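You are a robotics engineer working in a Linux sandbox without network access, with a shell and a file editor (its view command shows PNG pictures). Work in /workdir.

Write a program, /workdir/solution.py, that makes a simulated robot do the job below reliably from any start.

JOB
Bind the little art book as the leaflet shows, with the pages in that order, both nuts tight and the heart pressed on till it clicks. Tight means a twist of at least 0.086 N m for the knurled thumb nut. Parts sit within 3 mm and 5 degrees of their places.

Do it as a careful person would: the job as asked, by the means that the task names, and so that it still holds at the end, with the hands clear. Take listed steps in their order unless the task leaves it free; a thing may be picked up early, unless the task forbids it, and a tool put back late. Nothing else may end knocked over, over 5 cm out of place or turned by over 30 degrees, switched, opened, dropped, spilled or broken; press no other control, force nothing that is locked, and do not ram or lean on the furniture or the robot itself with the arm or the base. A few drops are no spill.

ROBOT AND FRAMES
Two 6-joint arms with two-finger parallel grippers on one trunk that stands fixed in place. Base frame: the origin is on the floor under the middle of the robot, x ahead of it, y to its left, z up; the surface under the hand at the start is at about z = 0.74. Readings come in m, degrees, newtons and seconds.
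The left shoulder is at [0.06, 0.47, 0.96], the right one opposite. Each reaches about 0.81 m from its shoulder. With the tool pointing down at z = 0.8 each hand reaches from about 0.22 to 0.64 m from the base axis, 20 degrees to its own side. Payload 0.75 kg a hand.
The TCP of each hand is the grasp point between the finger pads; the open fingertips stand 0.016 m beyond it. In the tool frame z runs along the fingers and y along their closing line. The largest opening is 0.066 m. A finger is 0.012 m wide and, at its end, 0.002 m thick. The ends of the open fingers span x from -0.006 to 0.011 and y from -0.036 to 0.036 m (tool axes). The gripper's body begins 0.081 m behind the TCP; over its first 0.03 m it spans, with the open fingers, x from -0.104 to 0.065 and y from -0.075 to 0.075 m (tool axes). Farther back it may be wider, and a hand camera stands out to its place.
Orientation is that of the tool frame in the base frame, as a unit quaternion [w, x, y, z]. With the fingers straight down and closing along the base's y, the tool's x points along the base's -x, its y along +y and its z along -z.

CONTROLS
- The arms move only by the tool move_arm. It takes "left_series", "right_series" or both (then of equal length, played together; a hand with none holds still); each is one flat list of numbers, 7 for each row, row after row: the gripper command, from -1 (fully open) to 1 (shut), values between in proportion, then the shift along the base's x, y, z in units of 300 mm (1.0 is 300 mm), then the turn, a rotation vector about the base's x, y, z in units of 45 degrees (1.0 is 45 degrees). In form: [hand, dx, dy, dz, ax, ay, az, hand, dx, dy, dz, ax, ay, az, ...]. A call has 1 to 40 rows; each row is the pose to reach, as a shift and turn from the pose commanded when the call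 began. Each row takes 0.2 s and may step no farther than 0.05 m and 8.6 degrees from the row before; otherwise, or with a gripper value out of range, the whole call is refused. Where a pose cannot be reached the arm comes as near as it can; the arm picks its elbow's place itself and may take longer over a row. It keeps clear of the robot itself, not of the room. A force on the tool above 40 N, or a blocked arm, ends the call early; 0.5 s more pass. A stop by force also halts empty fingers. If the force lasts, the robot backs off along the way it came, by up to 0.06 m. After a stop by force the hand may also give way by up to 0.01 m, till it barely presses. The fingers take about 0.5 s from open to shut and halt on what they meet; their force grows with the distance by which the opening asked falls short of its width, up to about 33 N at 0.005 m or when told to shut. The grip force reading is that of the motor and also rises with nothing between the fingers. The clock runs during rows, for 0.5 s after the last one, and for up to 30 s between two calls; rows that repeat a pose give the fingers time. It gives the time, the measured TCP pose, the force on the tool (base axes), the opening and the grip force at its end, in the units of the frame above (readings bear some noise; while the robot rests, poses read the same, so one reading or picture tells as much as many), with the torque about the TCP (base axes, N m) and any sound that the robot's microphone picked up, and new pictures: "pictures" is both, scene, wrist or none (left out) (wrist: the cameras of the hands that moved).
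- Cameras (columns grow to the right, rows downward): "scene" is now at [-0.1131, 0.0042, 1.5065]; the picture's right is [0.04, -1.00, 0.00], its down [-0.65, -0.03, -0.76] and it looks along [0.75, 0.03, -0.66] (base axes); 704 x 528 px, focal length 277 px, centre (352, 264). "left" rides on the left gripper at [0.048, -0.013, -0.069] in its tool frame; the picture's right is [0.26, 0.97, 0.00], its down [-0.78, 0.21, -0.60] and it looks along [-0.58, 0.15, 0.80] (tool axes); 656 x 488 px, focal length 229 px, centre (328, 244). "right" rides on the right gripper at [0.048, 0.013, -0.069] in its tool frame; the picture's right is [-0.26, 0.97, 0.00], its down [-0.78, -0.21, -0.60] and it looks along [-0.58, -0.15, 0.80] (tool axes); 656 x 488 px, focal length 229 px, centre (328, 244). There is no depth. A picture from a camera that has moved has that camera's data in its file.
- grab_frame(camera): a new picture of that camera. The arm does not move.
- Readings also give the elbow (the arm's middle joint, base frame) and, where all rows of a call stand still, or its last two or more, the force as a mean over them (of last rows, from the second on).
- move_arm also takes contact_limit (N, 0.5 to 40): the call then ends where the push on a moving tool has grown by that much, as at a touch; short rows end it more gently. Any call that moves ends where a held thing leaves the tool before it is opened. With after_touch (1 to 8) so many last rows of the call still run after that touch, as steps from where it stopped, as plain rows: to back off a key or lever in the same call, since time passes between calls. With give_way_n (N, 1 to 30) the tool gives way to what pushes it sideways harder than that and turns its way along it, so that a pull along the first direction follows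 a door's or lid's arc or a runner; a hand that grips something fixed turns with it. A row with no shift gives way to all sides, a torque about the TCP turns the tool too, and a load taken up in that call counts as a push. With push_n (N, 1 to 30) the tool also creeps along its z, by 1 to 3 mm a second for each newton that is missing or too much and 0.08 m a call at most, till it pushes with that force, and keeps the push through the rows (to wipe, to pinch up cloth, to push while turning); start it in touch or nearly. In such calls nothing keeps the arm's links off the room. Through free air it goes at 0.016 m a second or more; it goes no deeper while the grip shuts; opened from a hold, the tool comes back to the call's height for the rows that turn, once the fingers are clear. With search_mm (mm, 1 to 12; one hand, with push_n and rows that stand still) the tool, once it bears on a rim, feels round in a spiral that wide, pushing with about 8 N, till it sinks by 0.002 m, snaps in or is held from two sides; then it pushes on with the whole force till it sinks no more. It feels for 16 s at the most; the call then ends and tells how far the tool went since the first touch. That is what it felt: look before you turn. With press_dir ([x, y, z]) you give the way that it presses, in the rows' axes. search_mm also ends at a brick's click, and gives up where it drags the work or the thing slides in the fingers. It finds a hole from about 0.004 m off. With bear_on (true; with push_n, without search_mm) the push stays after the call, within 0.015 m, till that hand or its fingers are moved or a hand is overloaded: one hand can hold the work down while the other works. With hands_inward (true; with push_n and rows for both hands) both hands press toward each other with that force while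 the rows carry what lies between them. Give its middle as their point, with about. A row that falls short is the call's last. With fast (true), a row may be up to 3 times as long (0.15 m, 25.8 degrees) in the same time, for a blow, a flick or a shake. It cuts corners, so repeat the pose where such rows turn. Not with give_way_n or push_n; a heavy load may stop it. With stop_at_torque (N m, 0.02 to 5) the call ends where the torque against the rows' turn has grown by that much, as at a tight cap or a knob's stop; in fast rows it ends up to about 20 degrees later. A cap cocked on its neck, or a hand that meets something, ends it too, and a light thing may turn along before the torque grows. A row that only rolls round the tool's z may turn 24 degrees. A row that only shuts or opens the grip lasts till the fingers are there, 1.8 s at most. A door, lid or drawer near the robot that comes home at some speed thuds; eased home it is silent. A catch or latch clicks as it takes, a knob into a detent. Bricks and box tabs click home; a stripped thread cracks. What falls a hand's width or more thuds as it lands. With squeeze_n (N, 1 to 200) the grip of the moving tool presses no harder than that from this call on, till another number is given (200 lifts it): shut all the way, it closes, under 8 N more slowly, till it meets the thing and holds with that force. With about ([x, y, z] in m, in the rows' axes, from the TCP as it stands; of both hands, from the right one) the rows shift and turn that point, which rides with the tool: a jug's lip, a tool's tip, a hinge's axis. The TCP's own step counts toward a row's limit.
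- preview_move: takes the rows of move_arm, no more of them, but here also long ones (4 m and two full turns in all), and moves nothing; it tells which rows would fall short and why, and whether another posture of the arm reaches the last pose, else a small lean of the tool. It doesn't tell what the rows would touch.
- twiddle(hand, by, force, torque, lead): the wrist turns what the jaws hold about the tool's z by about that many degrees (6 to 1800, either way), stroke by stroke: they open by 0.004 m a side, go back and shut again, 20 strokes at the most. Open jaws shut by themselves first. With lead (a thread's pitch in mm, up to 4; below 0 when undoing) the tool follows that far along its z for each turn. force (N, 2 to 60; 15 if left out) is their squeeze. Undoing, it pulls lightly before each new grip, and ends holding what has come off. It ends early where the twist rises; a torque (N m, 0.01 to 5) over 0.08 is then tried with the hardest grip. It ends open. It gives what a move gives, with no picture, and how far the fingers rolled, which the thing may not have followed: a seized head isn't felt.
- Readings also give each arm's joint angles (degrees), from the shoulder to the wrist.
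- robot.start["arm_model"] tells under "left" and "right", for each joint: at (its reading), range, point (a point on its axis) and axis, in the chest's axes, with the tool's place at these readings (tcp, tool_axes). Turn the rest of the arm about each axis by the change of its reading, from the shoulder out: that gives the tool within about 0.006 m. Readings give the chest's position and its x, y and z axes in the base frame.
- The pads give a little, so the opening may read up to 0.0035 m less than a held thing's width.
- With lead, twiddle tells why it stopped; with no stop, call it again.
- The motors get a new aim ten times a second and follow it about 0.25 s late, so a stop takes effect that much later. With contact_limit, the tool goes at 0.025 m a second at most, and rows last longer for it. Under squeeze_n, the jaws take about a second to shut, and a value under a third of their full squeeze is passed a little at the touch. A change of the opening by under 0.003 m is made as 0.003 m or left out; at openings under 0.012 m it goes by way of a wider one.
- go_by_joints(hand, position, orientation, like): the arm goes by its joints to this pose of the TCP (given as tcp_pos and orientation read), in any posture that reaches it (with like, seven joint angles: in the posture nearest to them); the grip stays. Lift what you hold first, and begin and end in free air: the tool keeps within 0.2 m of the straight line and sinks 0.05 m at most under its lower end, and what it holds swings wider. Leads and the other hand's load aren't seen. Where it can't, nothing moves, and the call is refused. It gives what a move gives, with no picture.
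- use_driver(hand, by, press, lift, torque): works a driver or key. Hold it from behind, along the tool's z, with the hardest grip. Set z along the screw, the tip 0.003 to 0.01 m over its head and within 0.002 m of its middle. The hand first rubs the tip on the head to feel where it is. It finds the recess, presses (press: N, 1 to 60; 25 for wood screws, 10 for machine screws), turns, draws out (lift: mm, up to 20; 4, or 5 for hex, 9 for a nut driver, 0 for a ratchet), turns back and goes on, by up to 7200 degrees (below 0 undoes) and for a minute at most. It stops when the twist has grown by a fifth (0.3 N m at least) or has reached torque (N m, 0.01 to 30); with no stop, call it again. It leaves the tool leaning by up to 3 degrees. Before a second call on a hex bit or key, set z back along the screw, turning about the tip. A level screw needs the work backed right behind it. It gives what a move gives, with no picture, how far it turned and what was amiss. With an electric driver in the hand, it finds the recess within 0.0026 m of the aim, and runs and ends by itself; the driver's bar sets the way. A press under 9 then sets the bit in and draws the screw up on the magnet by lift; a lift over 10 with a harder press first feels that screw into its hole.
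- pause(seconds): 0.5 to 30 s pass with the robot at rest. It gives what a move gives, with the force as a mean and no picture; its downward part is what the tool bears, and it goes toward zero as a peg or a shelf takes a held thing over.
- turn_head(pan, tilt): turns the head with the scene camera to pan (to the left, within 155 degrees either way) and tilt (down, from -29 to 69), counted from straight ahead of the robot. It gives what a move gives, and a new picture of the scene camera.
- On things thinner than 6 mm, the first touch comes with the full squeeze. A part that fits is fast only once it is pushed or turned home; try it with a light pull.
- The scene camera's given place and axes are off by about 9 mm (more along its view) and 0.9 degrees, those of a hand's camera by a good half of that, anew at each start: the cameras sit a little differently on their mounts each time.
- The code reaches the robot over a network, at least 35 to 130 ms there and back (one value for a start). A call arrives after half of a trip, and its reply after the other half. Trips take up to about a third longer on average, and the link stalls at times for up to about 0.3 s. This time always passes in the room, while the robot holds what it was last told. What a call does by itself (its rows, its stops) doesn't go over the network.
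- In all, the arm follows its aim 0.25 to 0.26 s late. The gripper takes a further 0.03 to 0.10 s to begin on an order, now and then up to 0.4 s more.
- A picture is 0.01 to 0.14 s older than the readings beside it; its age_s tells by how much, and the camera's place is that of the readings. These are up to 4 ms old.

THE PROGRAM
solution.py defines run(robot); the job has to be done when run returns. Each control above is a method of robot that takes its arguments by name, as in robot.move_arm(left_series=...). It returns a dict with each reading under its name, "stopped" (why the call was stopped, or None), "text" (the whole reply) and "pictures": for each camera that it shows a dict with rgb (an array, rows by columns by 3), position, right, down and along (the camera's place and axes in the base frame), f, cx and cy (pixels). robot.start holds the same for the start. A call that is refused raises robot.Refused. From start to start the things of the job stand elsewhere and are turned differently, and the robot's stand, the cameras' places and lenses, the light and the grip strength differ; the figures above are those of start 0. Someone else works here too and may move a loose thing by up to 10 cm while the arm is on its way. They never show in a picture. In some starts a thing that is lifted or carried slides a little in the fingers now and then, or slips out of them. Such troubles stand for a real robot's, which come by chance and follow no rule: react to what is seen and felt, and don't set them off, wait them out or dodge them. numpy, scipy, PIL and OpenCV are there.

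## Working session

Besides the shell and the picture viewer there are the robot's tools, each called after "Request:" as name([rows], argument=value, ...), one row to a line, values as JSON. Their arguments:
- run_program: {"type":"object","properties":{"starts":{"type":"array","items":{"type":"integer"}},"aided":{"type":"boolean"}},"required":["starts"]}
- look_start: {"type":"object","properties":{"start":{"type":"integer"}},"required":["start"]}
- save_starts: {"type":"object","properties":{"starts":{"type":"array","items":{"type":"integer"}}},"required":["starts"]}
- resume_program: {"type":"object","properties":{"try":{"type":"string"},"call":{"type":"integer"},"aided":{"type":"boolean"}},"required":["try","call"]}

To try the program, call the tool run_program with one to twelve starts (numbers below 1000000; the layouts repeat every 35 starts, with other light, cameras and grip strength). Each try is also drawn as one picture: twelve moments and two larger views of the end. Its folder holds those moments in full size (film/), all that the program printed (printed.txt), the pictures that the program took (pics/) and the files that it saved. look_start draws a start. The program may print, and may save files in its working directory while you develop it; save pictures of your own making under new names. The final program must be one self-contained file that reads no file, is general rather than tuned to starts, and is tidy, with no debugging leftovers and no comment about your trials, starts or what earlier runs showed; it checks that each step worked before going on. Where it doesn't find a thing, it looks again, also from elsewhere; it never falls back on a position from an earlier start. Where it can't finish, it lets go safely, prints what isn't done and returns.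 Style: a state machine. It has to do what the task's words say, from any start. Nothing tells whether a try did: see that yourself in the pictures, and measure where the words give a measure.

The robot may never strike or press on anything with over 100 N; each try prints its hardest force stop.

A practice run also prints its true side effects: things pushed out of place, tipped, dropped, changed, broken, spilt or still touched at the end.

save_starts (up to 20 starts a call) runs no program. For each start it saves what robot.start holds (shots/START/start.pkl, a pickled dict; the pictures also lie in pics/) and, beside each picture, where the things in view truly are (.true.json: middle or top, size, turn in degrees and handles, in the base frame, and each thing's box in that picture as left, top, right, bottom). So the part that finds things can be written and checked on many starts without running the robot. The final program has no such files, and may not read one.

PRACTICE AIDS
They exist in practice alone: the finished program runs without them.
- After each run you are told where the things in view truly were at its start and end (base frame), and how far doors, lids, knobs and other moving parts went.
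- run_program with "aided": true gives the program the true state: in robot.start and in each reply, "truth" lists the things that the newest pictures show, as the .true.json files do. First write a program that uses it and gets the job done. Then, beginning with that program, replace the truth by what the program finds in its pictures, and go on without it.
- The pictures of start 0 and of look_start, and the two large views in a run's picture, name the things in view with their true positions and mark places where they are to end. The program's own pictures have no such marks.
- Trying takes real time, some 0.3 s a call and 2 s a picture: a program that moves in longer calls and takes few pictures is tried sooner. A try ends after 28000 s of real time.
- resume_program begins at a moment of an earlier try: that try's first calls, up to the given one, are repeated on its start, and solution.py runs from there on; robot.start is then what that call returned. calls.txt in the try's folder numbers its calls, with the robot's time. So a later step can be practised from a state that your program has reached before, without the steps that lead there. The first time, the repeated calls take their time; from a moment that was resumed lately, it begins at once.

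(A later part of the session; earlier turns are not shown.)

```bash
cd /workdir; sed -n 401,740p src/g_job.py
```

```text
        tips = self.aim_at_posts(self.in_hand())
        arm.home_in(shift(z=1.5 * MM) @ tips @ over, self.held, 0.6 * MM)
        start, lowest = (tips @ over)[2, 3], (self.stack_top @ over)[2, 3] + RELEASE_HEIGHT
        if not self.work_down(start - 4 * MM, 3 * MM, wiggles=1):
            raise Setback("the holes have missed the posts")
        if self.work_down(np.clip(lowest, start - 10 * MM, start - 8 * MM), 4 * MM, wiggles=3):
            self.work_down(lowest, 7 * MM, wiggles=2)
        if self.part is self.front:
            arm.wiggle(2.5 * DEG)  # It ends at the step, and may rest there on one side unfelt.
        log("  threaded", gap(self.stack_top @ over, self.load)[:3] * 1000, gap(self.stack_top @ over, self.load)[5] / DEG, arm.force)  #DEV
        self.place_book(self.load @ inverse(over))
        self.let_go(self.stack_top @ over)
        return State.SEAT

    def on_posts(self, views, seat):
        """Find the board in work on the posts, on its seat or caught above it; None if it is not there."""
        fits = [fit(views, self.part, shift(z=rise) @ seat, ANYHOW, (12, 8, 4, 2, 2))
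                for rise in np.arange(0, self.tips[2, 3] - seat[2, 3] + 5 * MM, 8 * MM)]
        pose, count, share = max(fits, key=lambda found: found[1])
        log("  seated", count, share, gap(seat, pose)[:3] * 1000, gap(seat, pose)[3:] / DEG)  #DEV
        there = count >= 25 and share > 0.45 and distance(pose, seat) < 8 * MM and abs(gap(seat, pose)[5]) < 8 * DEG
        return pose if there else None

    def do_seat(self):
        """Check that a board has gone all the way down the posts, and help it if it has not."""
        part, over = self.part, self.facing(self.part.pose)
        seat = self.stack_top @ over

        def down(pose):
            return (apply(pose, POSTS)[:, 2] - seat[2, 3]).max() < 2.2 * MM

        self.take(self.arm or self.best_arm(part.middle)).set_opening(FULL_OPENING)
        views = [self.snap()]
        pose = self.on_posts(views, seat)
        if pose is None or not down(pose):
            views = self.book_views(apply(seat, part.shape.middle))
            pose = self.on_posts(views, seat)
        if pose is None:
            self.helps += 1
            return self.miss(part, views) if self.helps < 3 else State.LOCATE
        if down(pose):
            self.place_book(pose @ inverse(over))
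            self.bind(part, over)
            self.find_posts(views[-1])
            return State.PLAN
        part.pose, part.lost, part.on_posts = pose, False, True
        self.helps += 1
        if self.helps > 2:
            return State.PLAN
        arm = self.touch(pose[:3, 3])
        for _ in range(2):
            arm.sink(arm.tool[2, 3] - seat[2, 3] - FINGERTIP[2] + 2 * MM)
            arm.wiggle(7 * DEG)
        arm.ease()
        arm.rise(self.clear_height())
        return State.SEAT

    def touch(self, point):
        """Bring the shut fingertips down on a point of the book. Returns the arm."""
        arm = self.take(self.best_arm(point))
        tool = turn("z", yaw_of(self.back.pose)) @ pointing((1 + arm.sign) * np.pi / 2)
        tool = shift(*point - tool[:3, :3] @ FINGERTIP) @ tool
        self.reach_round(tool, 0.0, 3 * MM)
        return arm

    # Nuts

    def cover_at_post(self):
        """Where the front cover shows round the free post, past the nut in the hand."""
        view = self.snap()
        view.hide(apply(inverse(view.camera) @ self.load, self.part.corners()), 3)
        pose, _, _ = fit([view], self.front, self.front.pose, ANYHOW, (16, 12, 6, 4, 2, 2))
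        log("  cover", *fit([view], self.front, pose, ANYHOW / 100, (2,))[1:], (apply(pose, self.free_post) - apply(self.front.pose, self.free_post)) * 1000, gap(self.front.pose, pose)[3:] / DEG)  #DEV
        return apply(pose, self.free_post)

    def feel_for_tip(self, goal):
        """Touch the post with the nut, here and there round a goal, till it sinks deeper than it
        did before, or till the book comes up with it because the thread has caught."""
        arm, axes, heights, covers = self.arm, goal @ inverse(self.held), [], []
        for x, y in PROBES:
            arm.home_in(shift(*axes[:2, :2] @ [x * MM, y * MM], 3 * MM) @ goal, self.held, 0.6 * MM, tries=3)
            self.lower(goal[2, 3] - 6 * MM, 1.5 * MM)
            drop = gap(self.load, goal)[2]
            log("  probe", x, y, axes[:3, :3].T @ gap(goal, self.load)[:3] * 1000, arm.preload * 1000, arm.force)  #DEV
            if drop > 4.2 * MM:
                raise Setback("the nut has missed the post")
            if not heights and drop < -2.8 * MM:
                self.held = shift(z=-drop) @ self.held
                raise Setback("the nut has slid in the fingers")
            if heights and drop > 1.2 * MM:
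                return
            heights.append(self.load[2, 3])
            arm.rise(8 * MM)
            covers.append(self.cover_at_post())
            if covers[-1][2] > covers[0][2] + 2.5 * MM:
                self.lower(heights[-1] - 3 * MM, 1.5 * MM)
                return
            drift = np.clip(covers[-1] - covers[-2:][0], -1.5 * MM, 1.5 * MM)
            goal = shift(*drift[:2], np.median(heights) - goal[2, 3]) @ goal
        raise Setback("the nut does not go over the post")

    def mount(self, nut):
        """Note that a nut is on the free post. Working on it may shake the other one loose."""
        self.slack, self.carried = [nut, *(other for other in self.nuts if other in self.seats)], None
        self.proofs, self.twists[nut] = {other: PROOFS - 1 for other in self.slack[1:]}, []
        self.bind(nut, shift(*self.free_post) @ shift(z=NUT.thickness + 4 * MM))

    def do_screw(self):
        """Set a nut on its post and give it its first turn."""
        part, arm, post = self.part, self.arm, self.free_post
        seat = shift(*post) @ shift(z=NUT.thickness)
        wound = arm.wound_back(self.tips @ seat @ inverse(self.held)) @ self.held
        over = seat @ turn("z", yaw_of(wound) - yaw_of(self.tips))
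        self.beside_posts(self.tips @ over, post[None])
        self.feel_for_tip(self.aim_at_posts(self.in_hand(), post[None]) @ over)
        self.mount(part)
        self.turned[part] = 0.0
        self.light_stroke()
        log("  started", gap(self.tips @ over, self.load)[:3] * 1000)  #DEV
        arm.release()
        arm.rise(30 * MM)
        return State.PLAN

    def find_nut(self):
        """Find the nut in work on its post. Returns the point of the cover under it, or None if it has come off."""
        part = self.part
        views = self.close_views(part.middle, self.arm.wound_back(part.pose @ holds(NUT)[0].tool))
        self.find_book(views)
        pose, count, share = fit(views, part, part.pose, np.array([0.7 * MM, 0.7 * MM, 2 * MM, 1e-4, 1e-4, 1e-4]), (6, 4, 2, 2))
        log("  nut", count, share, (inverse(self.front.pose) @ pose)[:3, 3] * 1000, round(self.turned[part] / DEG))  #DEV
        if count < 12 or share < 0.4 or distance(pose, part.pose) > 2.5 * MM or min(marks_seen(views, part, pose)) < 1:
            pose = part.pose if part.on_posts else None
        return None if pose is None else np.r_[pose[:2, 3], self.front.pose[2, 3]]

    def do_tighten(self):
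        """One stroke of the wrist: light while the nut runs free, firm near its seat, a test once it resists."""
        part = self.part
        arm = self.take(self.best_arm(part.middle))
        foot = self.find_nut()
        if foot is None:
            self.slack.remove(part)
            del self.seats[part]
            return self.miss(part)
        tool = arm.wound_back(shift(*foot) @ shift(z=FINGERTIP[2] + 1.5 * MM) @ pointing(0))
        self.dev_watch()  #DEV
        if part in self.proofs:
            # Closing along the spine, with the pads centred, the fingertips cannot catch on the cover's edge.
            roll = (yaw_of(tool) - yaw_of(self.back.pose) - 110 * DEG) % np.pi
            self.grip_nut(tool @ turn("z", roll) @ shift(-FINGERTIP[0]))
            self.test_stroke()
        elif self.turned[part] + 2 * ROLL_RANGE > FREE_RUN:
            self.grip_nut(tool)
            self.firm_stroke()
        else:
            self.grip_nut(shift(z=4 * MM) @ tool)
            self.light_stroke()
        arm.release(rolls=np.linspace(0.3, 1.5, 5) * DEG)
        arm.rise(30 * MM)
        self.dev_nut("released")  #DEV
        self.seats[part][2, 3] = self.seats[self.front][2, 3] + NUT.thickness + 4 * MM * max(0, 1 - self.turned[part] / FREE_RUN)
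        if part in self.slack and self.turned[part] > MOST_TURNS:
            self.slack.remove(part)
            self.complaints.append("A nut is down, but has not been felt to be tight.")
        self.steps -= 2
        return State.PLAN if self.slack else State.LOCATE

    def grip_nut(self, tool):
        hold, self.part.on_posts = holds(NUT)[0], False
        self.reach_round(tool, hold.opening, 4 * MM)
        self.arm.squeeze(200)
        if not self.arm.grips(hold.width):
            raise Setback("the nut is not between the fingers")
        self.part.on_posts = True
        self.dev_nut("gripped")  #DEV

    def light_stroke(self):
        """Turn the nut as far as the wrist goes, following it down its thread."""
        arm, before = self.arm, self.arm.roll_left
        arm.roll(before, 12 * DEG, push_n=6, stop_at_torque=0.08)
        self.turned[self.part] += before - arm.roll_left
        arm.take_aim()

    def twist_on(self, angle):
        """Turn the gripped nut a little further. Returns the twist that it takes."""
        arm = self.arm
        arm.roll(angle, 5 * DEG)
        self.turned[self.part] += angle
        self.dev_nut("twist", round(self.turned[self.part] / DEG), arm.twist, arm.force, arm.opening * 1000, arm.tool[:3, 3] * 1000)  #DEV
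        return arm.twist

    def resisted(self, twists):
        """Whether some twists exceed, by what is asked for, the friction that was felt while the nut ran."""
        return np.mean(twists) > np.mean(sorted(self.twists[self.part])[:4]) + TIGHT

    def firm_stroke(self):
        """Press the stack together with the fingertips and turn on, till the nut resists or the pads slip round it."""
        arm, twists = self.arm, self.twists[self.part]
        arm.bear_down(22, 1.5 * MM)
        opening, first = arm.opening, len(twists)
        while arm.roll_left > 15 * DEG:
            arm.bear_down(22)
            twists.append(self.twist_on(15 * DEG))
            if len(twists) > first + 1 and self.resisted(twists[-2:]) or arm.opening < opening - 0.7 * MM:
                self.proofs[self.part] = 0
                return

    def test_stroke(self):
        """Turn on by small steps, too few for the fingertips' friction to build up, till the nut resists."""
        arm, part = self.arm, self.part
        arm.bear_down(26, 1.5 * MM)
        arm.bear_down(26)
        twists = [self.twist_on(3 * DEG) for _ in range(6)]
        while len(twists) < 10 and not self.resisted(twists[-4:]):
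            twists.append(self.twist_on(3 * DEG))
        log("  test", np.mean(twists[1:4]), np.mean(twists[-4:]), np.mean(sorted(self.twists[part])[:4]))  #DEV
        self.proofs[part] += 1 if self.resisted(twists[-4:]) else -1
        if self.proofs[part] == PROOFS:
            self.slack.remove(part)
        elif self.proofs[part] < 0:
            del self.proofs[part]

    def dev_watch(self):  #DEV
        if "truth" not in self.robot.start or self.turned[self.part] + 2 * ROLL_RANGE < FREE_RUN:  #DEV
            return  #DEV
        self.robot.turn_head(pan=150, tilt=0)  #DEV
        self.robot.grab_frame(camera=[a.side for a in self.arms if a is not self.arm][0])  #DEV
        for yaw, lean in (0, -10), (0, 10), (90, 0), (-90, 0), (40, 0), (-40, 0):  #DEV
            self.look_at(self.front.middle, yaw * DEG, lean * DEG, 0.11)  #DEV
            names = [x["name"] for x in self.robot.grab_frame(camera=self.arm.side)["truth"]]  #DEV
            if all(any(word in name for name in names) for word in ("nut", "back")):  #DEV
                return  #DEV

    def dev_nut(self, *tag):  #DEV
        t = self.arm.reply.get("truth", [])  #DEV
        back = [x for x in t if "back" in x["name"]] or [x for x in t if "front" in x["name"]]  #DEV
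        nuts = [(x["name"][-1], round((back[0]["yaw"] - x["yaw"]) % 360)) for x in t if back and "nut" in x["name"] and x["centre"][2] > 0.79]  #DEV
        log("  ", *tag, nuts, [x["name"][:1] + str(x["yaw"]) for x in back])  #DEV

    # The heart

    @property
    def clicked(self):
        return any(arm.clicked for arm in self.arms)

    def push_till_click(self, forces):
        """Push ever harder till the heart clicks, then take the hand off it."""
        arm = self.arm
        for force in forces:
            if not arm.clicked:
                arm.bear_down(force)
                log("  push", force, arm.force, arm.tool[:3, 3] * 1000)  #DEV
        arm.bear_down(0)
        arm.release()
        arm.rise(self.clear_height())

    def do_press(self):
        """Set the heart on its stud and push it home, as hard as the grip on it allows."""
        arm = self.arm
        self.travel(shift(z=35 * MM) @ self.front.pose @ HEART_SEAT @ inverse(self.held))
        self.find_book([self.in_hand()])
        seat, arm.clicked = self.front.pose @ HEART_SEAT, False
        arm.home_in(shift(z=STUD[2] + 2 * MM) @ seat, self.held, 0.6 * MM)
        self.heart.pose, self.carried = seat, None
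        arm.sink(self.load[2, 3] - seat[2, 3], 2 * MM)
        log("  heart", (inverse(seat) @ self.load)[:3, 3] * 1000, gap(seat, self.load)[3:] / DEG)  #DEV
        self.push_till_click((12, 18, 24))
        return State.CHECK

    def do_check(self):
        """See that the heart sits as it should. If it has not clicked, press on its top, or else take it off again."""
        part = self.part = self.heart
        self.take(self.arm or self.best_arm(self.front.middle))
        views = self.book_views(apply(self.front.pose, STUD))
        with contextlib.suppress(Setback):
            self.find_book(views)
        seat = self.front.pose @ HEART_SEAT
        pose, count, share = fit(views, part, seat, np.array([5 * MM, 5 * MM, 2 * MM, 0.02, 0.02, 0.2]), (12, 8, 4, 2, 2))
        log("  check", self.clicked, count, share, (inverse(seat) @ pose)[:3, 3] * 1000, gap(seat, pose)[3:] / DEG)  #DEV
        if count < 15 or share < 0.4:
            for arm in self.arms:
                arm.clicked = False
            return self.miss(part, views)
        part.pose, in_place = pose, distance(pose, seat) < 3 * MM
        if self.clicked:
            self.bind(part, HEART_SEAT)
            if not in_place or abs(gap(seat, pose)[5]) > 5 * DEG:
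                self.complaints.append("The heart sits askew.")
        elif in_place and not self.helps:
            self.helps += 1
            self.touch(apply(pose, HEART.middle))
            self.push_till_click((15, 22, 29, 36))
            return State.CHECK
        return State.PLAN

    # Trouble and the end

    def do_recover(self):
        """With the part still in hand: try again, then put it back, then lay it down on the spot; a
        nut is put back at once, for a new grip. With an empty hand: get clear and look at what has happened."""
        if self.failed is State.SURVEY:
            return State.SURVEY
        arm, part = self.take(self.arm or self.arms[0]), self.carried
        if self.setbacks == 1 or part is None:
            self.trouble = arm.tool[:3, 3]
        if part and arm.grips(self.move.hold.width):
            if self.setbacks <= 3:
                arm.rise(self.clear_height())
                if self.setbacks == 3 or self.failed is State.SCREW:
                    self.move = replace(self.move, target=part.pose, way=Way.SET_DOWN)
                return self.delivery()
            self.lower(TABLE_TOP + part.shape.thickness)
        if part:
            part.pose = level(*self.load[:2, 3], MAT_TOP + part.shape.thickness, yaw_of(self.load))
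            self.carried, part.lost, self.trouble = None, True, part.middle
        if arm.grip == 1:
            arm.release()
        arm.rise(self.clear_height())
        if self.part is None:
            return State.PLAN
        return State.SEAT if self.part.pose is not None and self.over_posts(self.part) else State.SEARCH

    def do_finish(self):
            if self.carried:
                self.lower(TABLE_TOP + self.carried.shape.thickness)
                self.let_go(self.load)
            if self.arm:
                self.take(self.arm)
                self.park()
        left = [part.name for part in self.loose] + ["tightening of a nut"] * bool(self.slack)
        print(*self.complaints, "Not done: " + ", ".join(left) + "." if left else "The book is bound.")
        return State.DONE


def run(robot):
    binder, state = Binder(robot), State.SURVEY
    while state is not State.DONE:
        state = binder.step(state)
```

```bash
cd /workdir; cat src/b_parts.py; cat dev/dropper.py; cat dev/v1.py; cat dev/drive.py
```

```text
# ---------------------------------------------------------------------------------------------
# The parts
# ---------------------------------------------------------------------------------------------

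TABLE_TOP, MAT_TOP, RAIL_TOP = 0.74, 0.746, 0.753
POSTS = np.array([[-36.0, 0.0, 0.0], [36.0, 0.0, 0.0]]) * MM
PAGE_ORDER = "blue", "purple", "pink", "orange", "yellow", "green", "red"

# Colours and their shades as multiples of the mat's grey, and how much their brightness varies.
PALETTE = {
    "blue": (0.78, 1.27, 1.92, 0.3), "purple": (1.04, 0.62, 1.36, 0.3), "pink": (2.22, 1.13, 1.59, 0.3),
    "orange": (2.01, 1.11, 0.48, 0.3), "yellow": (2.2, 1.89, 0.61, 0.25), "green": (0.74, 1.3, 0.68, 0.3),
    "red": (1.74, 0.53, 0.48, 0.3), "white": (2.15, 2.08, 1.93, 0.25), "dark": (0.55, 0.55, 0.56, 0.2),
    "crimson": (1.8, 0.4, 0.78, 0.3), "deep crimson": (0.65, 0.1, 0.24, 0.35), "pale pink": (1.95, 1.45, 1.65, 0.25),
    "brass": (1.3, 0.97, 0.29, 0.3), "dull brass": (0.48, 0.34, 0.07, 0.4), "bright brass": (2.4, 2.2, 1.2, 0.12),
    "umber": (0.2, 0.13, 0.04, 0.3),
    "mat": (1.0, 1.0, 1.0, 0.2), "wood": (1.62, 1.33, 0.93, 0.25), "black": (0.2, 0.2, 0.2, 0.3),
}
GREYS = ("white",), ("dark",)
SHADES = {"yellow": ("yellow", "brass")}


def circle(x, radius, corners):
    angles = np.linspace(0, 2 * np.pi, corners, endpoint=False)
    return np.c_[x + radius * np.cos(angles), radius * np.sin(angles)]


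class Shape:
    """A flat part, from the outlines of its top face in mm; its frame lies in that face.
    A board is seen by its top face, a chunky part by its whole silhouette."""

    def __init__(self, rim, thickness, holes=(), symmetry=1, chunky=False):
        self.thickness, self.symmetry, self.chunky = thickness * MM, symmetry, chunky
        self.outlines = [np.array(rim) * MM] + [hole[::-1] * MM for hole in holes]
        self.middle = np.r_[(self.outlines[0].min(0) + self.outlines[0].max(0)) / 2, 0]
        self.size = np.ptp(self.outlines[0], axis=0)
        points, tangents = [], []
        for outline in self.outlines:
            for start, side in zip(outline, np.roll(outline, -1, axis=0) - outline):
                count = int(np.linalg.norm(side) / (4.5 * MM)) + 1
                points += [np.r_[start + side * (k + 0.5) / count, 0] for k in range(count)]
                tangents += [np.r_[side / np.linalg.norm(side), 0]] * count
        self.points, self.tangents = np.array(points), np.array(tangents)

    def contour(self, eye):
        """Points of the outline as seen from eye, their tangents, and the depth of the side face below them."""
        if not self.chunky:
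            return self.points, self.tangents, self.thickness
        facing = (np.cross(self.tangents, [0, 0, 1]) * (eye - self.points)).sum(1) > 0
        return self.points - np.outer(facing, [0, 0, self.thickness]), self.tangents, 0.0


class Pins:
    """The upper ends of posts, with their tips in the plane of the frame."""

    radius, length = 2.4 * MM, 5 * MM

    def __init__(self, tips):
        self.tips = tips

    def contour(self, eye):
        points, tangents = [], []
        for tip in self.tips:
            bearing = np.arctan2(*(tip - eye)[1::-1])
            for angle in np.linspace(-90, 90, 9) * DEG:
                rim = shift(*tip) @ turn("z", bearing + angle) @ shift(self.radius, 0, -0.4 * MM)
                points, tangents = points + [rim[:3, 3]], tangents + [rim[:3, 1]]
                for depth in np.linspace(0, self.length, 5)[1:] if abs(angle) > 89 * DEG else ():
                    points, tangents = points + [rim[:3, 3] - [0, 0, depth]], tangents + [[0, 0, -np.sign(angle)]]
        return np.array(points), np.array(tangents), 0.0


def rectangle(width):
    """A board's rim. Its origin is between the two holes, with x along the spine and y toward it."""
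    return [[-55, 9 - width], [55, 9 - width], [55, 9], [-55, 9]]


def heart_outline():
    t = -np.radians(np.r_[15:165:10, 180, 205:355:10])
    return np.c_[16 * np.sin(t) ** 3, 13 * np.cos(t) - 5 * np.cos(2 * t) - 2 * np.cos(3 * t) - np.cos(4 * t)] * 30 / 32


HOLES = circle(-36, 3.25, 8), circle(36, 3.25, 8)
PAGE = Shape(rectangle(58), 2.5, HOLES)
SPACER = Shape(rectangle(18), 4.0, HOLES, symmetry=2)
FRONT_COVER = Shape(rectangle(58), 4.0)
BACK_COVER = Shape(rectangle(58), 6.0, chunky=True)
NUT = Shape(circle(0, 10.4, 32), 11.5, symmetry=12, chunky=True)
HEART = Shape(heart_outline(), 10.5, chunky=True)
MAT = Shape([[-400, -165], [400, -165], [400, 165], [-400, 165]], 6.0, chunky=True)
BOARDS = PAGE, SPACER, FRONT_COVER
POST_HEIGHT = 55 * MM
STUD = np.array([0.0, -28.0, 4.0]) * MM
HEART_SEAT = shift(*STUD[:2], HEART.thickness) @ shift(*-HEART.middle)


def lattice(xs, ys, zs):
    return np.array(list(itertools.product(xs, ys, zs)), float) * MM


def ring(x, radius):
    return np.c_[circle(x, radius, 8), np.zeros(8)] * MM


ORNAMENTS = [lattice((20 * side, 50 * side), (-45, -15), [3]) for side in (-1, 1)]

# What tells a part from its likes: points of it, their colours if not its own, and how well these have to match.
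FACE = np.concatenate([ring(x, 5.5) for x in (-36, 0, 36)])
MARKS = {
    PAGE: [(FACE, None, 0.5)],
    SPACER: [(FACE, ("white", "wood", "mat"), 0.3)],
    FRONT_COVER: [(lattice([*range(-48, -16, 2), *range(17, 49, 2)], (-31, -29, -27), [0]), ("white", "wood"), 0.3),
                  (lattice(range(-48, 49, 8), (-14, -8), [0]), ("dark", "black"), 0.45),
                  (lattice(range(-48, 49, 8), [-43], [0]), ("dark", "black"), 0.45),
                  (lattice((-10, -7, 7, 10), (-30, -26), [0]), ("dark", "black", "crimson", "pink"), 0.45)],
    BACK_COVER: [(lattice((-36, 36), [0], range(15, 55, 2)), ("brass",), 0.12),
                 (lattice(range(-48, 49, 8), (-43, -14, -8), [0]), ("dark", "black"), 0.5)],
    NUT: [(lattice((-8, -4, 4, 8), (-6, 6), (-2, -8)), ("brass",), 0.25)],
    HEART: [(lattice((-8, -4, 4, 8), (-2, 2, 6), [0]), None, 0.3)],
}


@dataclass(eq=False)
class Part:
    """A part and where it was last seen; it is lost while that is in doubt."""
    name: str
    shape: Shape
    colours: tuple
    pose: np.ndarray = None
    lost: bool = True
    on_posts: bool = False
    face_down: bool = False

    @property
    def middle(self):
        return apply(self.pose, self.shape.middle)

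    def corners(self):
        """The corners of the body in its own frame."""
        return np.array([[x, y, z] for x, y in self.shape.outlines[0] for z in (0, -self.shape.thickness)])

    def lowest(self, pose):
        return apply(pose, self.corners())[:, 2].min()

    def lies_on(self, other):
        local = apply(inverse(other.pose) @ self.pose, self.underside()) - other.shape.middle
        over = (abs(local[:, :2]) < other.shape.size / 2 - 2 * MM).all(1)
        return over.any() and local[over, 2].mean() > -(self.shape.thickness + other.shape.thickness) / 2

    def underside(self):
        """Points all over the part's bottom face, in its own frame."""
        rim = self.shape.points - self.shape.middle
        return np.concatenate([rim, rim / 2]) + self.shape.middle - [0, 0, self.shape.thickness]
"""dev only: lets boards fall on their way to the book, to test the recovery."""
from drive import *
import random
def dropping(job,state,chance=0.5):
    rng=random.Random(int(job.robot.start['left_tcp_pos'][0]*1e4)+int(job.robot.start['right_tcp_pos'][1]*1e4)); R=job.robot; done=set()
    thread=Binder.do_thread; play=Arm.play; plan={'n':None}
    def do_thread(self):
        plan['n']=rng.choice([0,0,0,1]) if self.part not in done and self.part is not self.front and rng.random()<chance else None
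        done.add(self.part)
        try: return thread(self)
        finally: plan['n']=None
    def myplay(self,aims,**o):
        if plan['n'] is not None and len(aims)>=4:
            plan['n']-=1
            if plan['n']<0:
                plan['n']=None; k=rng.randrange(max(1,len(aims)//3),len(aims)); log('DROP',job.part.name,k,len(aims),len(job.seats))
                play(self,aims[:k]); self.grip=-1.0; play(self,[aims[k]]*2); self.grip=1.0; play(self,[aims[k]]*2); self.lose_aim()
                raise Setback('injected drop')
        return play(self,aims,**o)
    Binder.do_thread=do_thread; Arm.play=myplay
from m1 import *
from drive import checkpoint
import book; book.log=lambda *a: print(*[np.round(x, 2) if isinstance(x, (np.ndarray, float, np.floating)) else x for x in a])
def at(run,call,state=None):
    """job at a checkpoint with a Player that goes on from there"""
    import glob; run=glob.glob(f'/workdir/runs/{run}*')[0].split('/')[-1]
    P=Player(f'/workdir/runs/{run}'); cks=pickle.load(open(f'/workdir/runs/{run}/ck.pkl','rb')); base=cks[-1][0]-len(P.log)+1
    base=int(open(f'/workdir/runs/{run}/base').read()) if os.path.exists(f'/workdir/runs/{run}/base') else 0
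    P.i=call-base; P.base=base; job,st=checkpoint(run,call,P,state); return job,st,P
def views(job,P,a,b):
    arms={x.side:x for x in job.arms}; V={}
    for i,(n,kw,r) in enumerate(P.log):
        if 'left_grip_width' in r and i+P.base<=b:
            for x in job.arms: x.opening=r[x.side+'_grip_width']
        if a<=i+P.base<=b and n=='grab_frame' and kw['camera']!='scene': V[i+P.base]=View(P.get(i)['pictures'][kw['camera']],arms[kw['camera']])
    return V
def truth(P,i,*names): return [t for t in P.log[i-P.base][2].get('truth',[]) if any(n in t['name'] for n in names)]
import os
"""dev only: runs the state machine with checkpoints, so that resume_program can go on from one."""
import sys; sys.path.insert(0,'/workdir/dev')
import book, pickle, traceback, os, io, time
from book import *
from harness import Recorder, Player
SH={k:getattr(book,k) for k in('PAGE','SPACER','FRONT_COVER','BACK_COVER','NUT','HEART')}
class Pk(pickle.Pickler):
    def persistent_id(s,o):
        if isinstance(o,(Recorder,Player)): return 'robot'
        if isinstance(o,Shape): return [k for k,v in SH.items() if v is o][0]
        if isinstance(o,Relief): return ('relief',__import__('zlib').compress(o.heights.tobytes(),1))
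        if isinstance(o,State): return ('state',o.name)
def loads(b,robot):
    class U(pickle.Unpickler):
        def persistent_load(s,k):
            if k=='robot': return robot
            if k[0]=='state': return State[k[1]]
            if k[0]=='relief':
                r=Relief(); r.heights=np.frombuffer(__import__('zlib').decompress(k[1]),np.float32).reshape(r.heights.shape).copy(); return r
            return SH[k]
    return U(io.BytesIO(b)).load()
def dumps(o):
    f=io.BytesIO(); Pk(f).dump(o); return f.getvalue()
def checkpoint(run,call,robot=None,state=None):
    return loads([b for n,s,b in pickle.load(open(f'/workdir/runs/{run}/ck.pkl','rb')) if n==call and state in(None,s)][-1],robot)
def drive(robot,resume=None,stop=lambda job,state:False,after=None,before=None):
    robot=Recorder(robot); base=0; cks=[]; t0=time.time()
    if resume:
        base=resume[1]; job,state=checkpoint(*resume[:2],robot,*resume[2:])
        for k,v in Binder(robot).__dict__.items(): job.__dict__.setdefault(k,v)
    else: job,state=Binder(robot),State.SURVEY
    try:
        if before: state=before(job,state) or state
        while state is not State.DONE and not stop(job,state):
            state=job.step(state)
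            n=base+len(robot.log)-1; cks.append((n,state.name,dumps((job,state)))); log('@',n,state.name,int(time.time()-t0))
        if after: after(job)
    except Exception:
        log(traceback.format_exc()); print(traceback.format_exc()[-300:])
    finally:
        open('base','w').write(str(base)); robot.save(); pickle.dump(cks,open('ck.pkl','wb'))
```

```bash
cd /workdir; cat src/c_vision.py
```

```text
# ---------------------------------------------------------------------------------------------
# Seeing
# ---------------------------------------------------------------------------------------------

# Two convex pieces of a finger in the tool's frame (mm), y counted outward from its pad.
FINGER_PIECES = (
    [[-3, 0, 16.3], [9.8, 0, 16.3], [8.2, 6, 11.2], [-23, 6, -54.5], [5.5, 4, -34.5], [24, 28, -53.5], [-35, 24, -71]],
    [[-11, 5.5, 0], [27, 20, -48], [28.5, 26, -47.5], [29, 8, -50.5], [26.5, 26, -54], [-9, 6, -66], [18, 27, -68.5],
     [-12, 5, -80], [-38, 40, -98.5]])


def likeness(colours, names):
    """For colours relative to the mat: the odds that they show one of these entries of the palette."""

    def traits(rgb):
        red, green, blue = np.moveaxis(np.log(np.asarray(rgb, np.float32) + 0.15), -1, 0)
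        return red - green, blue - green, (red + green + blue) / 3

    seen, odds = traits(colours), {}
    for entry, (*rgb, spread) in PALETTE.items():
        misses = [(a - b) / s for a, b, s in zip(seen, traits(rgb), (0.12, 0.12, spread))]
        odds[entry] = (1 + sum(miss**2 for miss in misses) / 6) ** -4
    return sum(odds[entry] for entry in odds if entry.split()[-1] in names) / (sum(odds.values()) + 0.002)


def presence(colours, names):
    """A measure that rises by about 1 at the edge of a part with these colours. White and dark
    parts differ from the mat in brightness alone; theirs works in light and shade alike. A shiny
    part has no colour of its own: it differs from what lies at the outer end of each row."""
    if not names:
        shades = np.log(np.maximum(colours, 0) + 0.15)
        return np.tanh(np.linalg.norm(shades - shades[:, -8:].mean(1, keepdims=True), axis=-1) / 0.8)
    if names not in GREYS:
        return likeness(colours, names)
    if names == ("white",):
        return np.log(np.clip(colours.min(-1), 0.55, 2.5)) / 0.9
    greyness = np.clip(1.6 - 5 * np.ptp(colours, axis=-1) / (colours.max(-1) + 0.15), 0, 1)
    return greyness * np.log(1.15 / np.clip(colours.max(-1), 0.3, 1.15)) / 0.45 - 0.3


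# How far off a guess at a pose may be, along and about the part's axes.
AT_REST = np.array([15 * MM, 15 * MM, 0.3 * MM, 0.002, 0.002, 0.2])
ANYHOW = np.array([10 * MM, 10 * MM, 4 * MM, 0.06, 0.06, 0.2])


class Head:
    """The scene camera; its flaws are a shift and a turn."""

    spread = np.r_[[30 * MM] * 3, [3 * DEG] * 3]

    def __init__(self):
        self.flaws = np.zeros(6)

    @staticmethod
    def camera_at(given, flaws):
        return moved(given, flaws)


class View:
    """A picture, with the head or arm that took it."""

    def __init__(self, picture, bearer):
        self.bearer, self.rgb = bearer, np.ascontiguousarray(picture["rgb"], np.uint8)
        self.focal, self.centre = picture["f"], np.array([picture["cx"], picture["cy"]]) - 0.5
        self.stance = camera_given(picture)
        if isinstance(bearer, Arm):
            self.stance, self.opening = bearer.ideal_joints(self.stance @ inverse(bearer.mount)), bearer.opening
        self.mask_fingers()

    def mask_fingers(self):
        self.clear = np.ones(self.rgb.shape[:2], np.uint8)
        if isinstance(self.bearer, Arm):
            mount = inverse(self.bearer.camera_in_tool())
            for piece, side in itertools.product(FINGER_PIECES, (1, -1)):
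                self.hide(apply(mount, (np.array(piece) * MM + [0, self.opening / 2, 0]) * [1, side, 1]), 5)

    @property
    def camera(self):
        return self.bearer.camera_at(self.stance, self.bearer.flaws)

    def pixels(self, points):
        """Project points that are given in the camera's frame."""
        return self.focal * points[..., :2] / np.maximum(points[..., 2:], 4 * MM) + self.centre

    def hide(self, corners, margin):
        """Mask a convex body, given by its corners in the camera's frame."""
        hull = cv2.convexHull(np.round(self.pixels(corners)).astype(np.int32))
        cv2.fillConvexPoly(self.clear, hull, 0)
        cv2.polylines(self.clear, [hull], True, 0, 2 * margin)

    def shows(self, points):
        """The share of some points in the room that are in clear sight."""
        seen = apply(inverse(self.camera), points)
        grid = np.clip(self.pixels(seen), -99, 9999).astype(np.float32)[None]
        return np.mean(cv2.remap(self.clear, grid, None, cv2.INTER_NEAREST)[0] * (seen[:, 2] > 20 * MM))

    def sample(self, pixels):
        """Colours relative to the mat at a grid of pixels, and whether these are in clear sight."""
        grid = np.clip(pixels, -99, 9999).astype(np.float32)
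        colours = cv2.remap(self.rgb, grid, None, cv2.INTER_CUBIC, borderMode=cv2.BORDER_REPLICATE)
        return colours / self.bearer.grey, cv2.remap(self.clear, grid, None, cv2.INTER_NEAREST) > 0


def mat_grey(views):
    """The colour of the mat in the pictures of one camera: the commonest grey on the table."""
    grid = np.stack(np.meshgrid(np.arange(0.3, 0.66, 0.004), np.arange(-0.3, 0.55, 0.004), MAT_TOP), -1)[:, :, 0]
    greys = []
    for view in views:
        view.bearer.grey = np.ones(3, np.float32)
        colours, clear = view.sample(view.pixels(apply(inverse(view.camera), grid)))
        top = colours.max(-1)
        greys.append(colours[clear & (top - colours.min(-1) < 0.22 * top) & (top > 65) & (top < 165)])
    return np.median(np.concatenate(greys), axis=0)


@dataclass
class Edges:
    """Points of a part, and for each a line in a picture on which it has been seen."""
    view: View
    points: np.ndarray
    pixels: np.ndarray
    normals: np.ndarray
    weights: np.ndarray
    expected: int

    def misses(self, seen):
        """The weighted misses in pixels, for the part at that pose in the camera's frame."""
        return ((self.view.pixels(apply(seen, self.points)) - self.pixels) * self.normals).sum(1) * self.weights


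def find_edges(view, part, pose, reach):
    """Search for a part's outline within reach pixels of where that pose puts it."""
    seen = inverse(view.camera) @ pose
    outline, tangents, depth = part.shape.contour(inverse(seen)[:3, 3])
    points = apply(seen, outline)
    pixels = view.pixels(points)
    along = view.pixels(apply(seen, outline + 0.1 * MM * tangents)) - pixels
    normals = np.c_[-along[:, 1], along[:, 0]] / (np.linalg.norm(along, axis=1, keepdims=True) + 1e-9)
    blur = max(1.2, reach / 5)
    step = blur / 3
    offsets = step * np.arange(-int(reach / step) - 7, int(reach / step) + 8)
    colours, clear = view.sample(pixels[:, None] + offsets[:, None] * normals[:, None])
    leaving = -7.5 * gaussian_filter1d(presence(colours, part.colours), 3, axis=1, order=1)
    contrast = np.linalg.norm(gaussian_filter1d(colours, 1.2, axis=1, order=1), axis=2)
    clear = cv2.erode(clear.astype(np.uint8), np.ones((1, 9), np.uint8))
    score = np.maximum(leaving, 0) * contrast * clear
    rows, best = np.arange(len(points)), 7 + (score * np.exp(-(offsets / reach) ** 2 / 2))[:, 7:-7].argmax(1)
    before, peak, after = (score[rows, best + k] for k in (-1, 0, 1))
    found = (leaving[rows, best] > 0.35) & (np.minimum(before, after) > 0) & (peak > np.maximum(before, after))
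    offset = offsets[best] + step * (after - before) / np.maximum(2 * (2 * peak - before - after), 1e-9)
    # Where a side face shows beside the top face, the edge is less sure.
    flank = ((view.pixels(points - depth * seen[:3, 2]) - pixels) * normals).sum(1)
    weights = 1 / np.hypot(blur / 4, 0.6 * np.maximum(flank, 0))
    in_sight = (clear[:, len(offsets) // 2] > 0) & (points[:, 2] > 20 * MM)
    found &= points[:, 2] > 20 * MM
    return Edges(view, outline[found], (pixels + offset[:, None] * normals)[found], normals[found],
                 weights[found], in_sight.sum())


def adjust(misses, start, spread, rounds):
    """Robust least squares; spread tells how far the values may be from zero."""
    values = np.array(start, float)
    for _ in range(rounds):
        miss = misses(values)
        slopes = np.array([misses(values + 1e-5 * unit) - miss for unit in np.eye(len(values))]).T / 1e-5
        step = np.zeros(len(values))
        for scale in (4.0, 2.0, 2.0):
            trust = 1 / (1 + ((miss + slopes @ step) / scale) ** 2)
            covariance = np.linalg.inv((slopes.T * trust) @ slopes + np.diag(np.asarray(spread) ** -2.0))
            step = -covariance @ (slopes.T @ (trust * miss) + values / np.square(spread))
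        values += step
    return values


def slid(pose, step):
    """A pose after a shift (step[:2]) and a turn (step[2]) in its own plane."""
    return pose @ level(step[0], step[1], 0, step[2])


def calibrate(views, parts, reaches):
    """Fit the flaws of the arms and cameras, and the poses of parts at rest, to all the pictures."""
    bearers = list(dict.fromkeys(view.bearer for view in views))
    cuts = np.cumsum([len(bearer.flaws) for bearer in bearers])
    spread = np.concatenate([bearer.spread for bearer in bearers] + [[20 * MM, 20 * MM, 0.2]] * len(parts))
    for reach in reaches:
        found = {view: [(k, edges) for k, part in enumerate(parts)
                        for edges in [find_edges(view, part, part.pose, reach)] if len(edges.points) > 8]
                 for view in views}
        cameras = {}

        def unpack(values):
            *flaws, steps = np.split(values, cuts)
            return dict(zip(bearers, flaws)), [slid(p.pose, step) for p, step in zip(parts, steps.reshape(-1, 3))]

        def misses(values):
            flaws, poses = unpack(values)
            result = []
            for view, sightings in found.items():
                key = view, flaws[view.bearer].tobytes()
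                if key not in cameras:
                    cameras[key] = inverse(view.bearer.camera_at(view.stance, flaws[view.bearer]))
                result += [edges.misses(cameras[key] @ poses[k]) for k, edges in sightings]
            return np.concatenate(result)

        start = np.concatenate([bearer.flaws for bearer in bearers] + [np.zeros(3 * len(parts))])
        values = adjust(misses, start, spread, rounds=1)
        flaws, poses = unpack(values)
        for bearer in bearers:
            bearer.flaws = flaws[bearer]
        for part, pose in zip(parts, poses):
            part.pose = pose
        for view in views:
            view.mask_fingers()


class Plan:
    """A level patch of the table seen from straight above, pieced together from several views."""

    def __init__(self, views, low, high, z, cell):
        self.low, self.z, self.cell = np.array(low[:2]), z, cell
        xs, ys = (np.arange(a, b, cell) for a, b in zip(low[:2], high[:2]))
        self.grid = np.stack(np.meshgrid(xs, ys, z), -1)[:, :, 0]
        total, weight = np.zeros(self.grid.shape, np.float32), np.zeros(self.grid.shape[:2], np.float32)
        for view in views:
            camera = view.camera
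            points = apply(inverse(camera), self.grid)
            colours, clear = view.sample(view.pixels(points))
            distances = np.linalg.norm(points, axis=2)
            share = clear * (points[..., 2] > 20 * MM) * ((camera[2, 3] - z) / distances**2 / 5) ** 4
            total, weight = total + colours * share[..., None], weight + share
        self.known = weight > 1e-5
        self.colours = (total / np.maximum(weight, 1e-9)[..., None]).astype(np.float32)

    def stamp(self, shape, yaw, radius):
        """The top face of a shape, turned by yaw about its middle, as a picture."""
        picture = np.zeros((2 * radius + 1, 2 * radius + 1), np.uint8)
        outlines = [((outline - shape.middle[:2]) @ turn("z", yaw)[:2, :2].T / self.cell + radius) * 16
                    for outline in shape.outlines]
        return cv2.fillPoly(picture, [np.round(outline).astype(np.int32) for outline in outlines], 1, shift=4)

    def within(self, shape, pose, margin):
        """The cells that lie in the box round a shape."""
        local = apply(inverse(pose), self.grid) - shape.middle
        return (abs(local[..., :2]) < shape.size / 2 + margin).all(-1)

    def spot(self, part, count, taken, measure):
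        """The best places for a part, outside the cells that are taken: where a measure of its
        colour is high inside its outline and low round it."""
        shape, known = part.shape, (self.known & ~taken).astype(np.float32)
        like = measure(self.colours, part.colours).astype(np.float32) * known
        band = max(2, round(5 * MM / self.cell))
        radius = int(np.linalg.norm(shape.size) / 2 / self.cell) + band + 1
        disc = cv2.getStructuringElement(cv2.MORPH_ELLIPSE, (2 * band + 1,) * 2)
        best, best_yaw = np.full(like.shape, -1.0), np.zeros(like.shape)
        for yaw in np.arange(0, 2 * np.pi / shape.symmetry, max(6 * DEG, 3 / radius)):
            face = self.stamp(shape, yaw, radius)
            means, sight = [], 1.0
            for zone, enough in (face - cv2.erode(face, disc, iterations=2), 0.75), (cv2.dilate(face, disc) - face, 0.5):
                kernel = (zone / zone.sum()).astype(np.float32)
                alike, seen = (cv2.filter2D(a, -1, kernel, borderType=cv2.BORDER_CONSTANT) for a in (like, known))
                means.append(alike / np.maximum(seen, 0.05))
                sight = sight * np.minimum(seen / enough, 1) ** 2
            score = (means[0] - means[1]) * sight
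            best, best_yaw = np.maximum(best, score), np.where(score > best, yaw, best_yaw)
        places = []
        for _ in range(count):
            cell = np.unravel_index(best.argmax(), best.shape)
            pose = level(*self.grid[cell], best_yaw[cell]) @ shift(*-shape.middle)
            places.append((best[cell], pose))
            best[self.within(shape, pose, 0.4 * shape.size)] = -1
        return places


def fit(views, part, guess, spread, reaches=(8, 4, 2), axes=np.eye(4)):
    """Refine a part's pose; spread tells how far off the guess may be, along and about some axes on
    the part. Also gives the number of edge points that agree, and their share of those in sight."""
    cameras, step, back = [inverse(view.camera) for view in views], np.zeros(6), inverse(axes)

    def placed(trial):
        return guess @ axes @ nudge(trial) @ back

    for reach in reaches:
        found = [find_edges(view, part, placed(step), reach) for view in views]

        def misses(trial):
            pose = placed(trial)
            return np.concatenate([edges.misses(camera @ pose) for edges, camera in zip(found, cameras)])

        step = adjust(misses, step, spread, rounds=2)
    agreeing = np.sum(abs(misses(step)) < 2.5)
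    return placed(step), agreeing, agreeing / max(1, sum(edges.expected for edges in found))


def colours_at(views, pose, points):
    """The colours at some points of a part, from all the pictures that show them."""
    samples = [view.sample(view.pixels(apply(inverse(view.camera) @ pose, points))[None]) for view in views]
    return np.concatenate([colours[clear] for colours, clear in samples])


def holes_seen(views, pose):
    """How much the fainter of a board's holes stands out from the face round it."""
    contrasts = []
    for x in -36, 36:
        hole, face = (np.log(colours_at(views, pose, ring(x, radius)) + 0.15) for radius in (1.3, 5.5))
        if len(hole) and len(face):
            contrasts.append(np.linalg.norm(hole - np.median(face, axis=0), axis=1).mean())
    return min(contrasts, default=0.0)


def grain(views, pose, ys):
    """How much the colour changes from spot to spot on some lines along a page."""
    lines, changes = lattice(np.arange(-48, 49, 1.5), ys, [0]).reshape(-1, len(ys), 3), []
    for view in views:
        colours, clear = view.sample(view.pixels(apply(inverse(view.camera) @ pose, lines)))
        shades = np.log(np.maximum(colours, 0) + 0.15)
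        changes += list(np.linalg.norm(shades[2:] - shades[:-2], axis=-1)[clear[2:] & clear[:-2]])
    return np.mean(changes)


def shows_blank_side(views, pose):
    """Whether a page is as plain where its writing should be as it is along its spine."""
    log("   grain", grain(views, pose, np.arange(-43, -20, 1.5)) * 100, grain(views, pose, np.arange(-14, -5, 1.5)) * 100)  #DEV
    return grain(views, pose, np.arange(-43, -20, 1.5)) < grain(views, pose, np.arange(-14, -5, 1.5)) + 0.05


def marks_seen(views, part, pose):
    """How well each of a part's marks shows at that pose, as a multiple of what is needed.
    The first is the one that tells which way round it lies."""
    marks = []
    if part.shape in (PAGE, SPACER):
        as_before = 0.0 if part.pose is None else np.cos(yaw_of(pose) - yaw_of(part.pose))
        marks.append(1.5 + as_before if part.on_posts else holes_seen(views, pose) / 0.25 + 0.7 * as_before * (part.shape is PAGE))
    for points, names, needed in MARKS[part.shape]:
        colours = colours_at(views, pose, points)
        marks.append(likeness(colours, names or part.colours).mean() / needed if len(colours) else 0.0)
    return marks


def right_way_round(views, part, pose):
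    """A board's outline fits in two ways; its marks tell which is the true one."""
    turned = pose @ shift(*part.shape.middle) @ turn("z", np.pi) @ shift(*-part.shape.middle)
    two_ways = part.shape in (PAGE, FRONT_COVER, BACK_COVER) or part.on_posts
    return turned if two_ways and marks_seen(views, part, turned)[0] > marks_seen(views, part, pose)[0] else pose


def examine(views, part, guess):
    """The pose of a part that lies near a guess, or None if the pictures do not show it there."""
    middle = apply(guess, part.shape.middle)
    views = sorted((view for view in views if view.shows(middle[None])),
                   key=lambda view: np.linalg.norm(view.camera[:3, 3] - middle))[:6]
    if not views:
        return None
    free = np.array([1, 1, 1, 1, 1, 1e-3 if part.shape is NUT else 1])
    pose = right_way_round(views, part, fit(views, part, guess, AT_REST * free, (14, 8, 5))[0])
    pose, count, share = fit(views, part, pose, ANYHOW * free, (6, 4, 2, 2))
    log("   examine", part.name, len(views), count, share, np.array(marks_seen(views, part, pose)), pose[:3, 3] * 1000, Rotation.from_matrix(pose[:3, :3]).as_euler("xyz") / DEG)  #DEV
    sure = count >= 12 and share > 0.4 and min(marks_seen(views, part, pose)) > 1
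    return pose if sure and pose[2, 3] > TABLE_TOP else None
```

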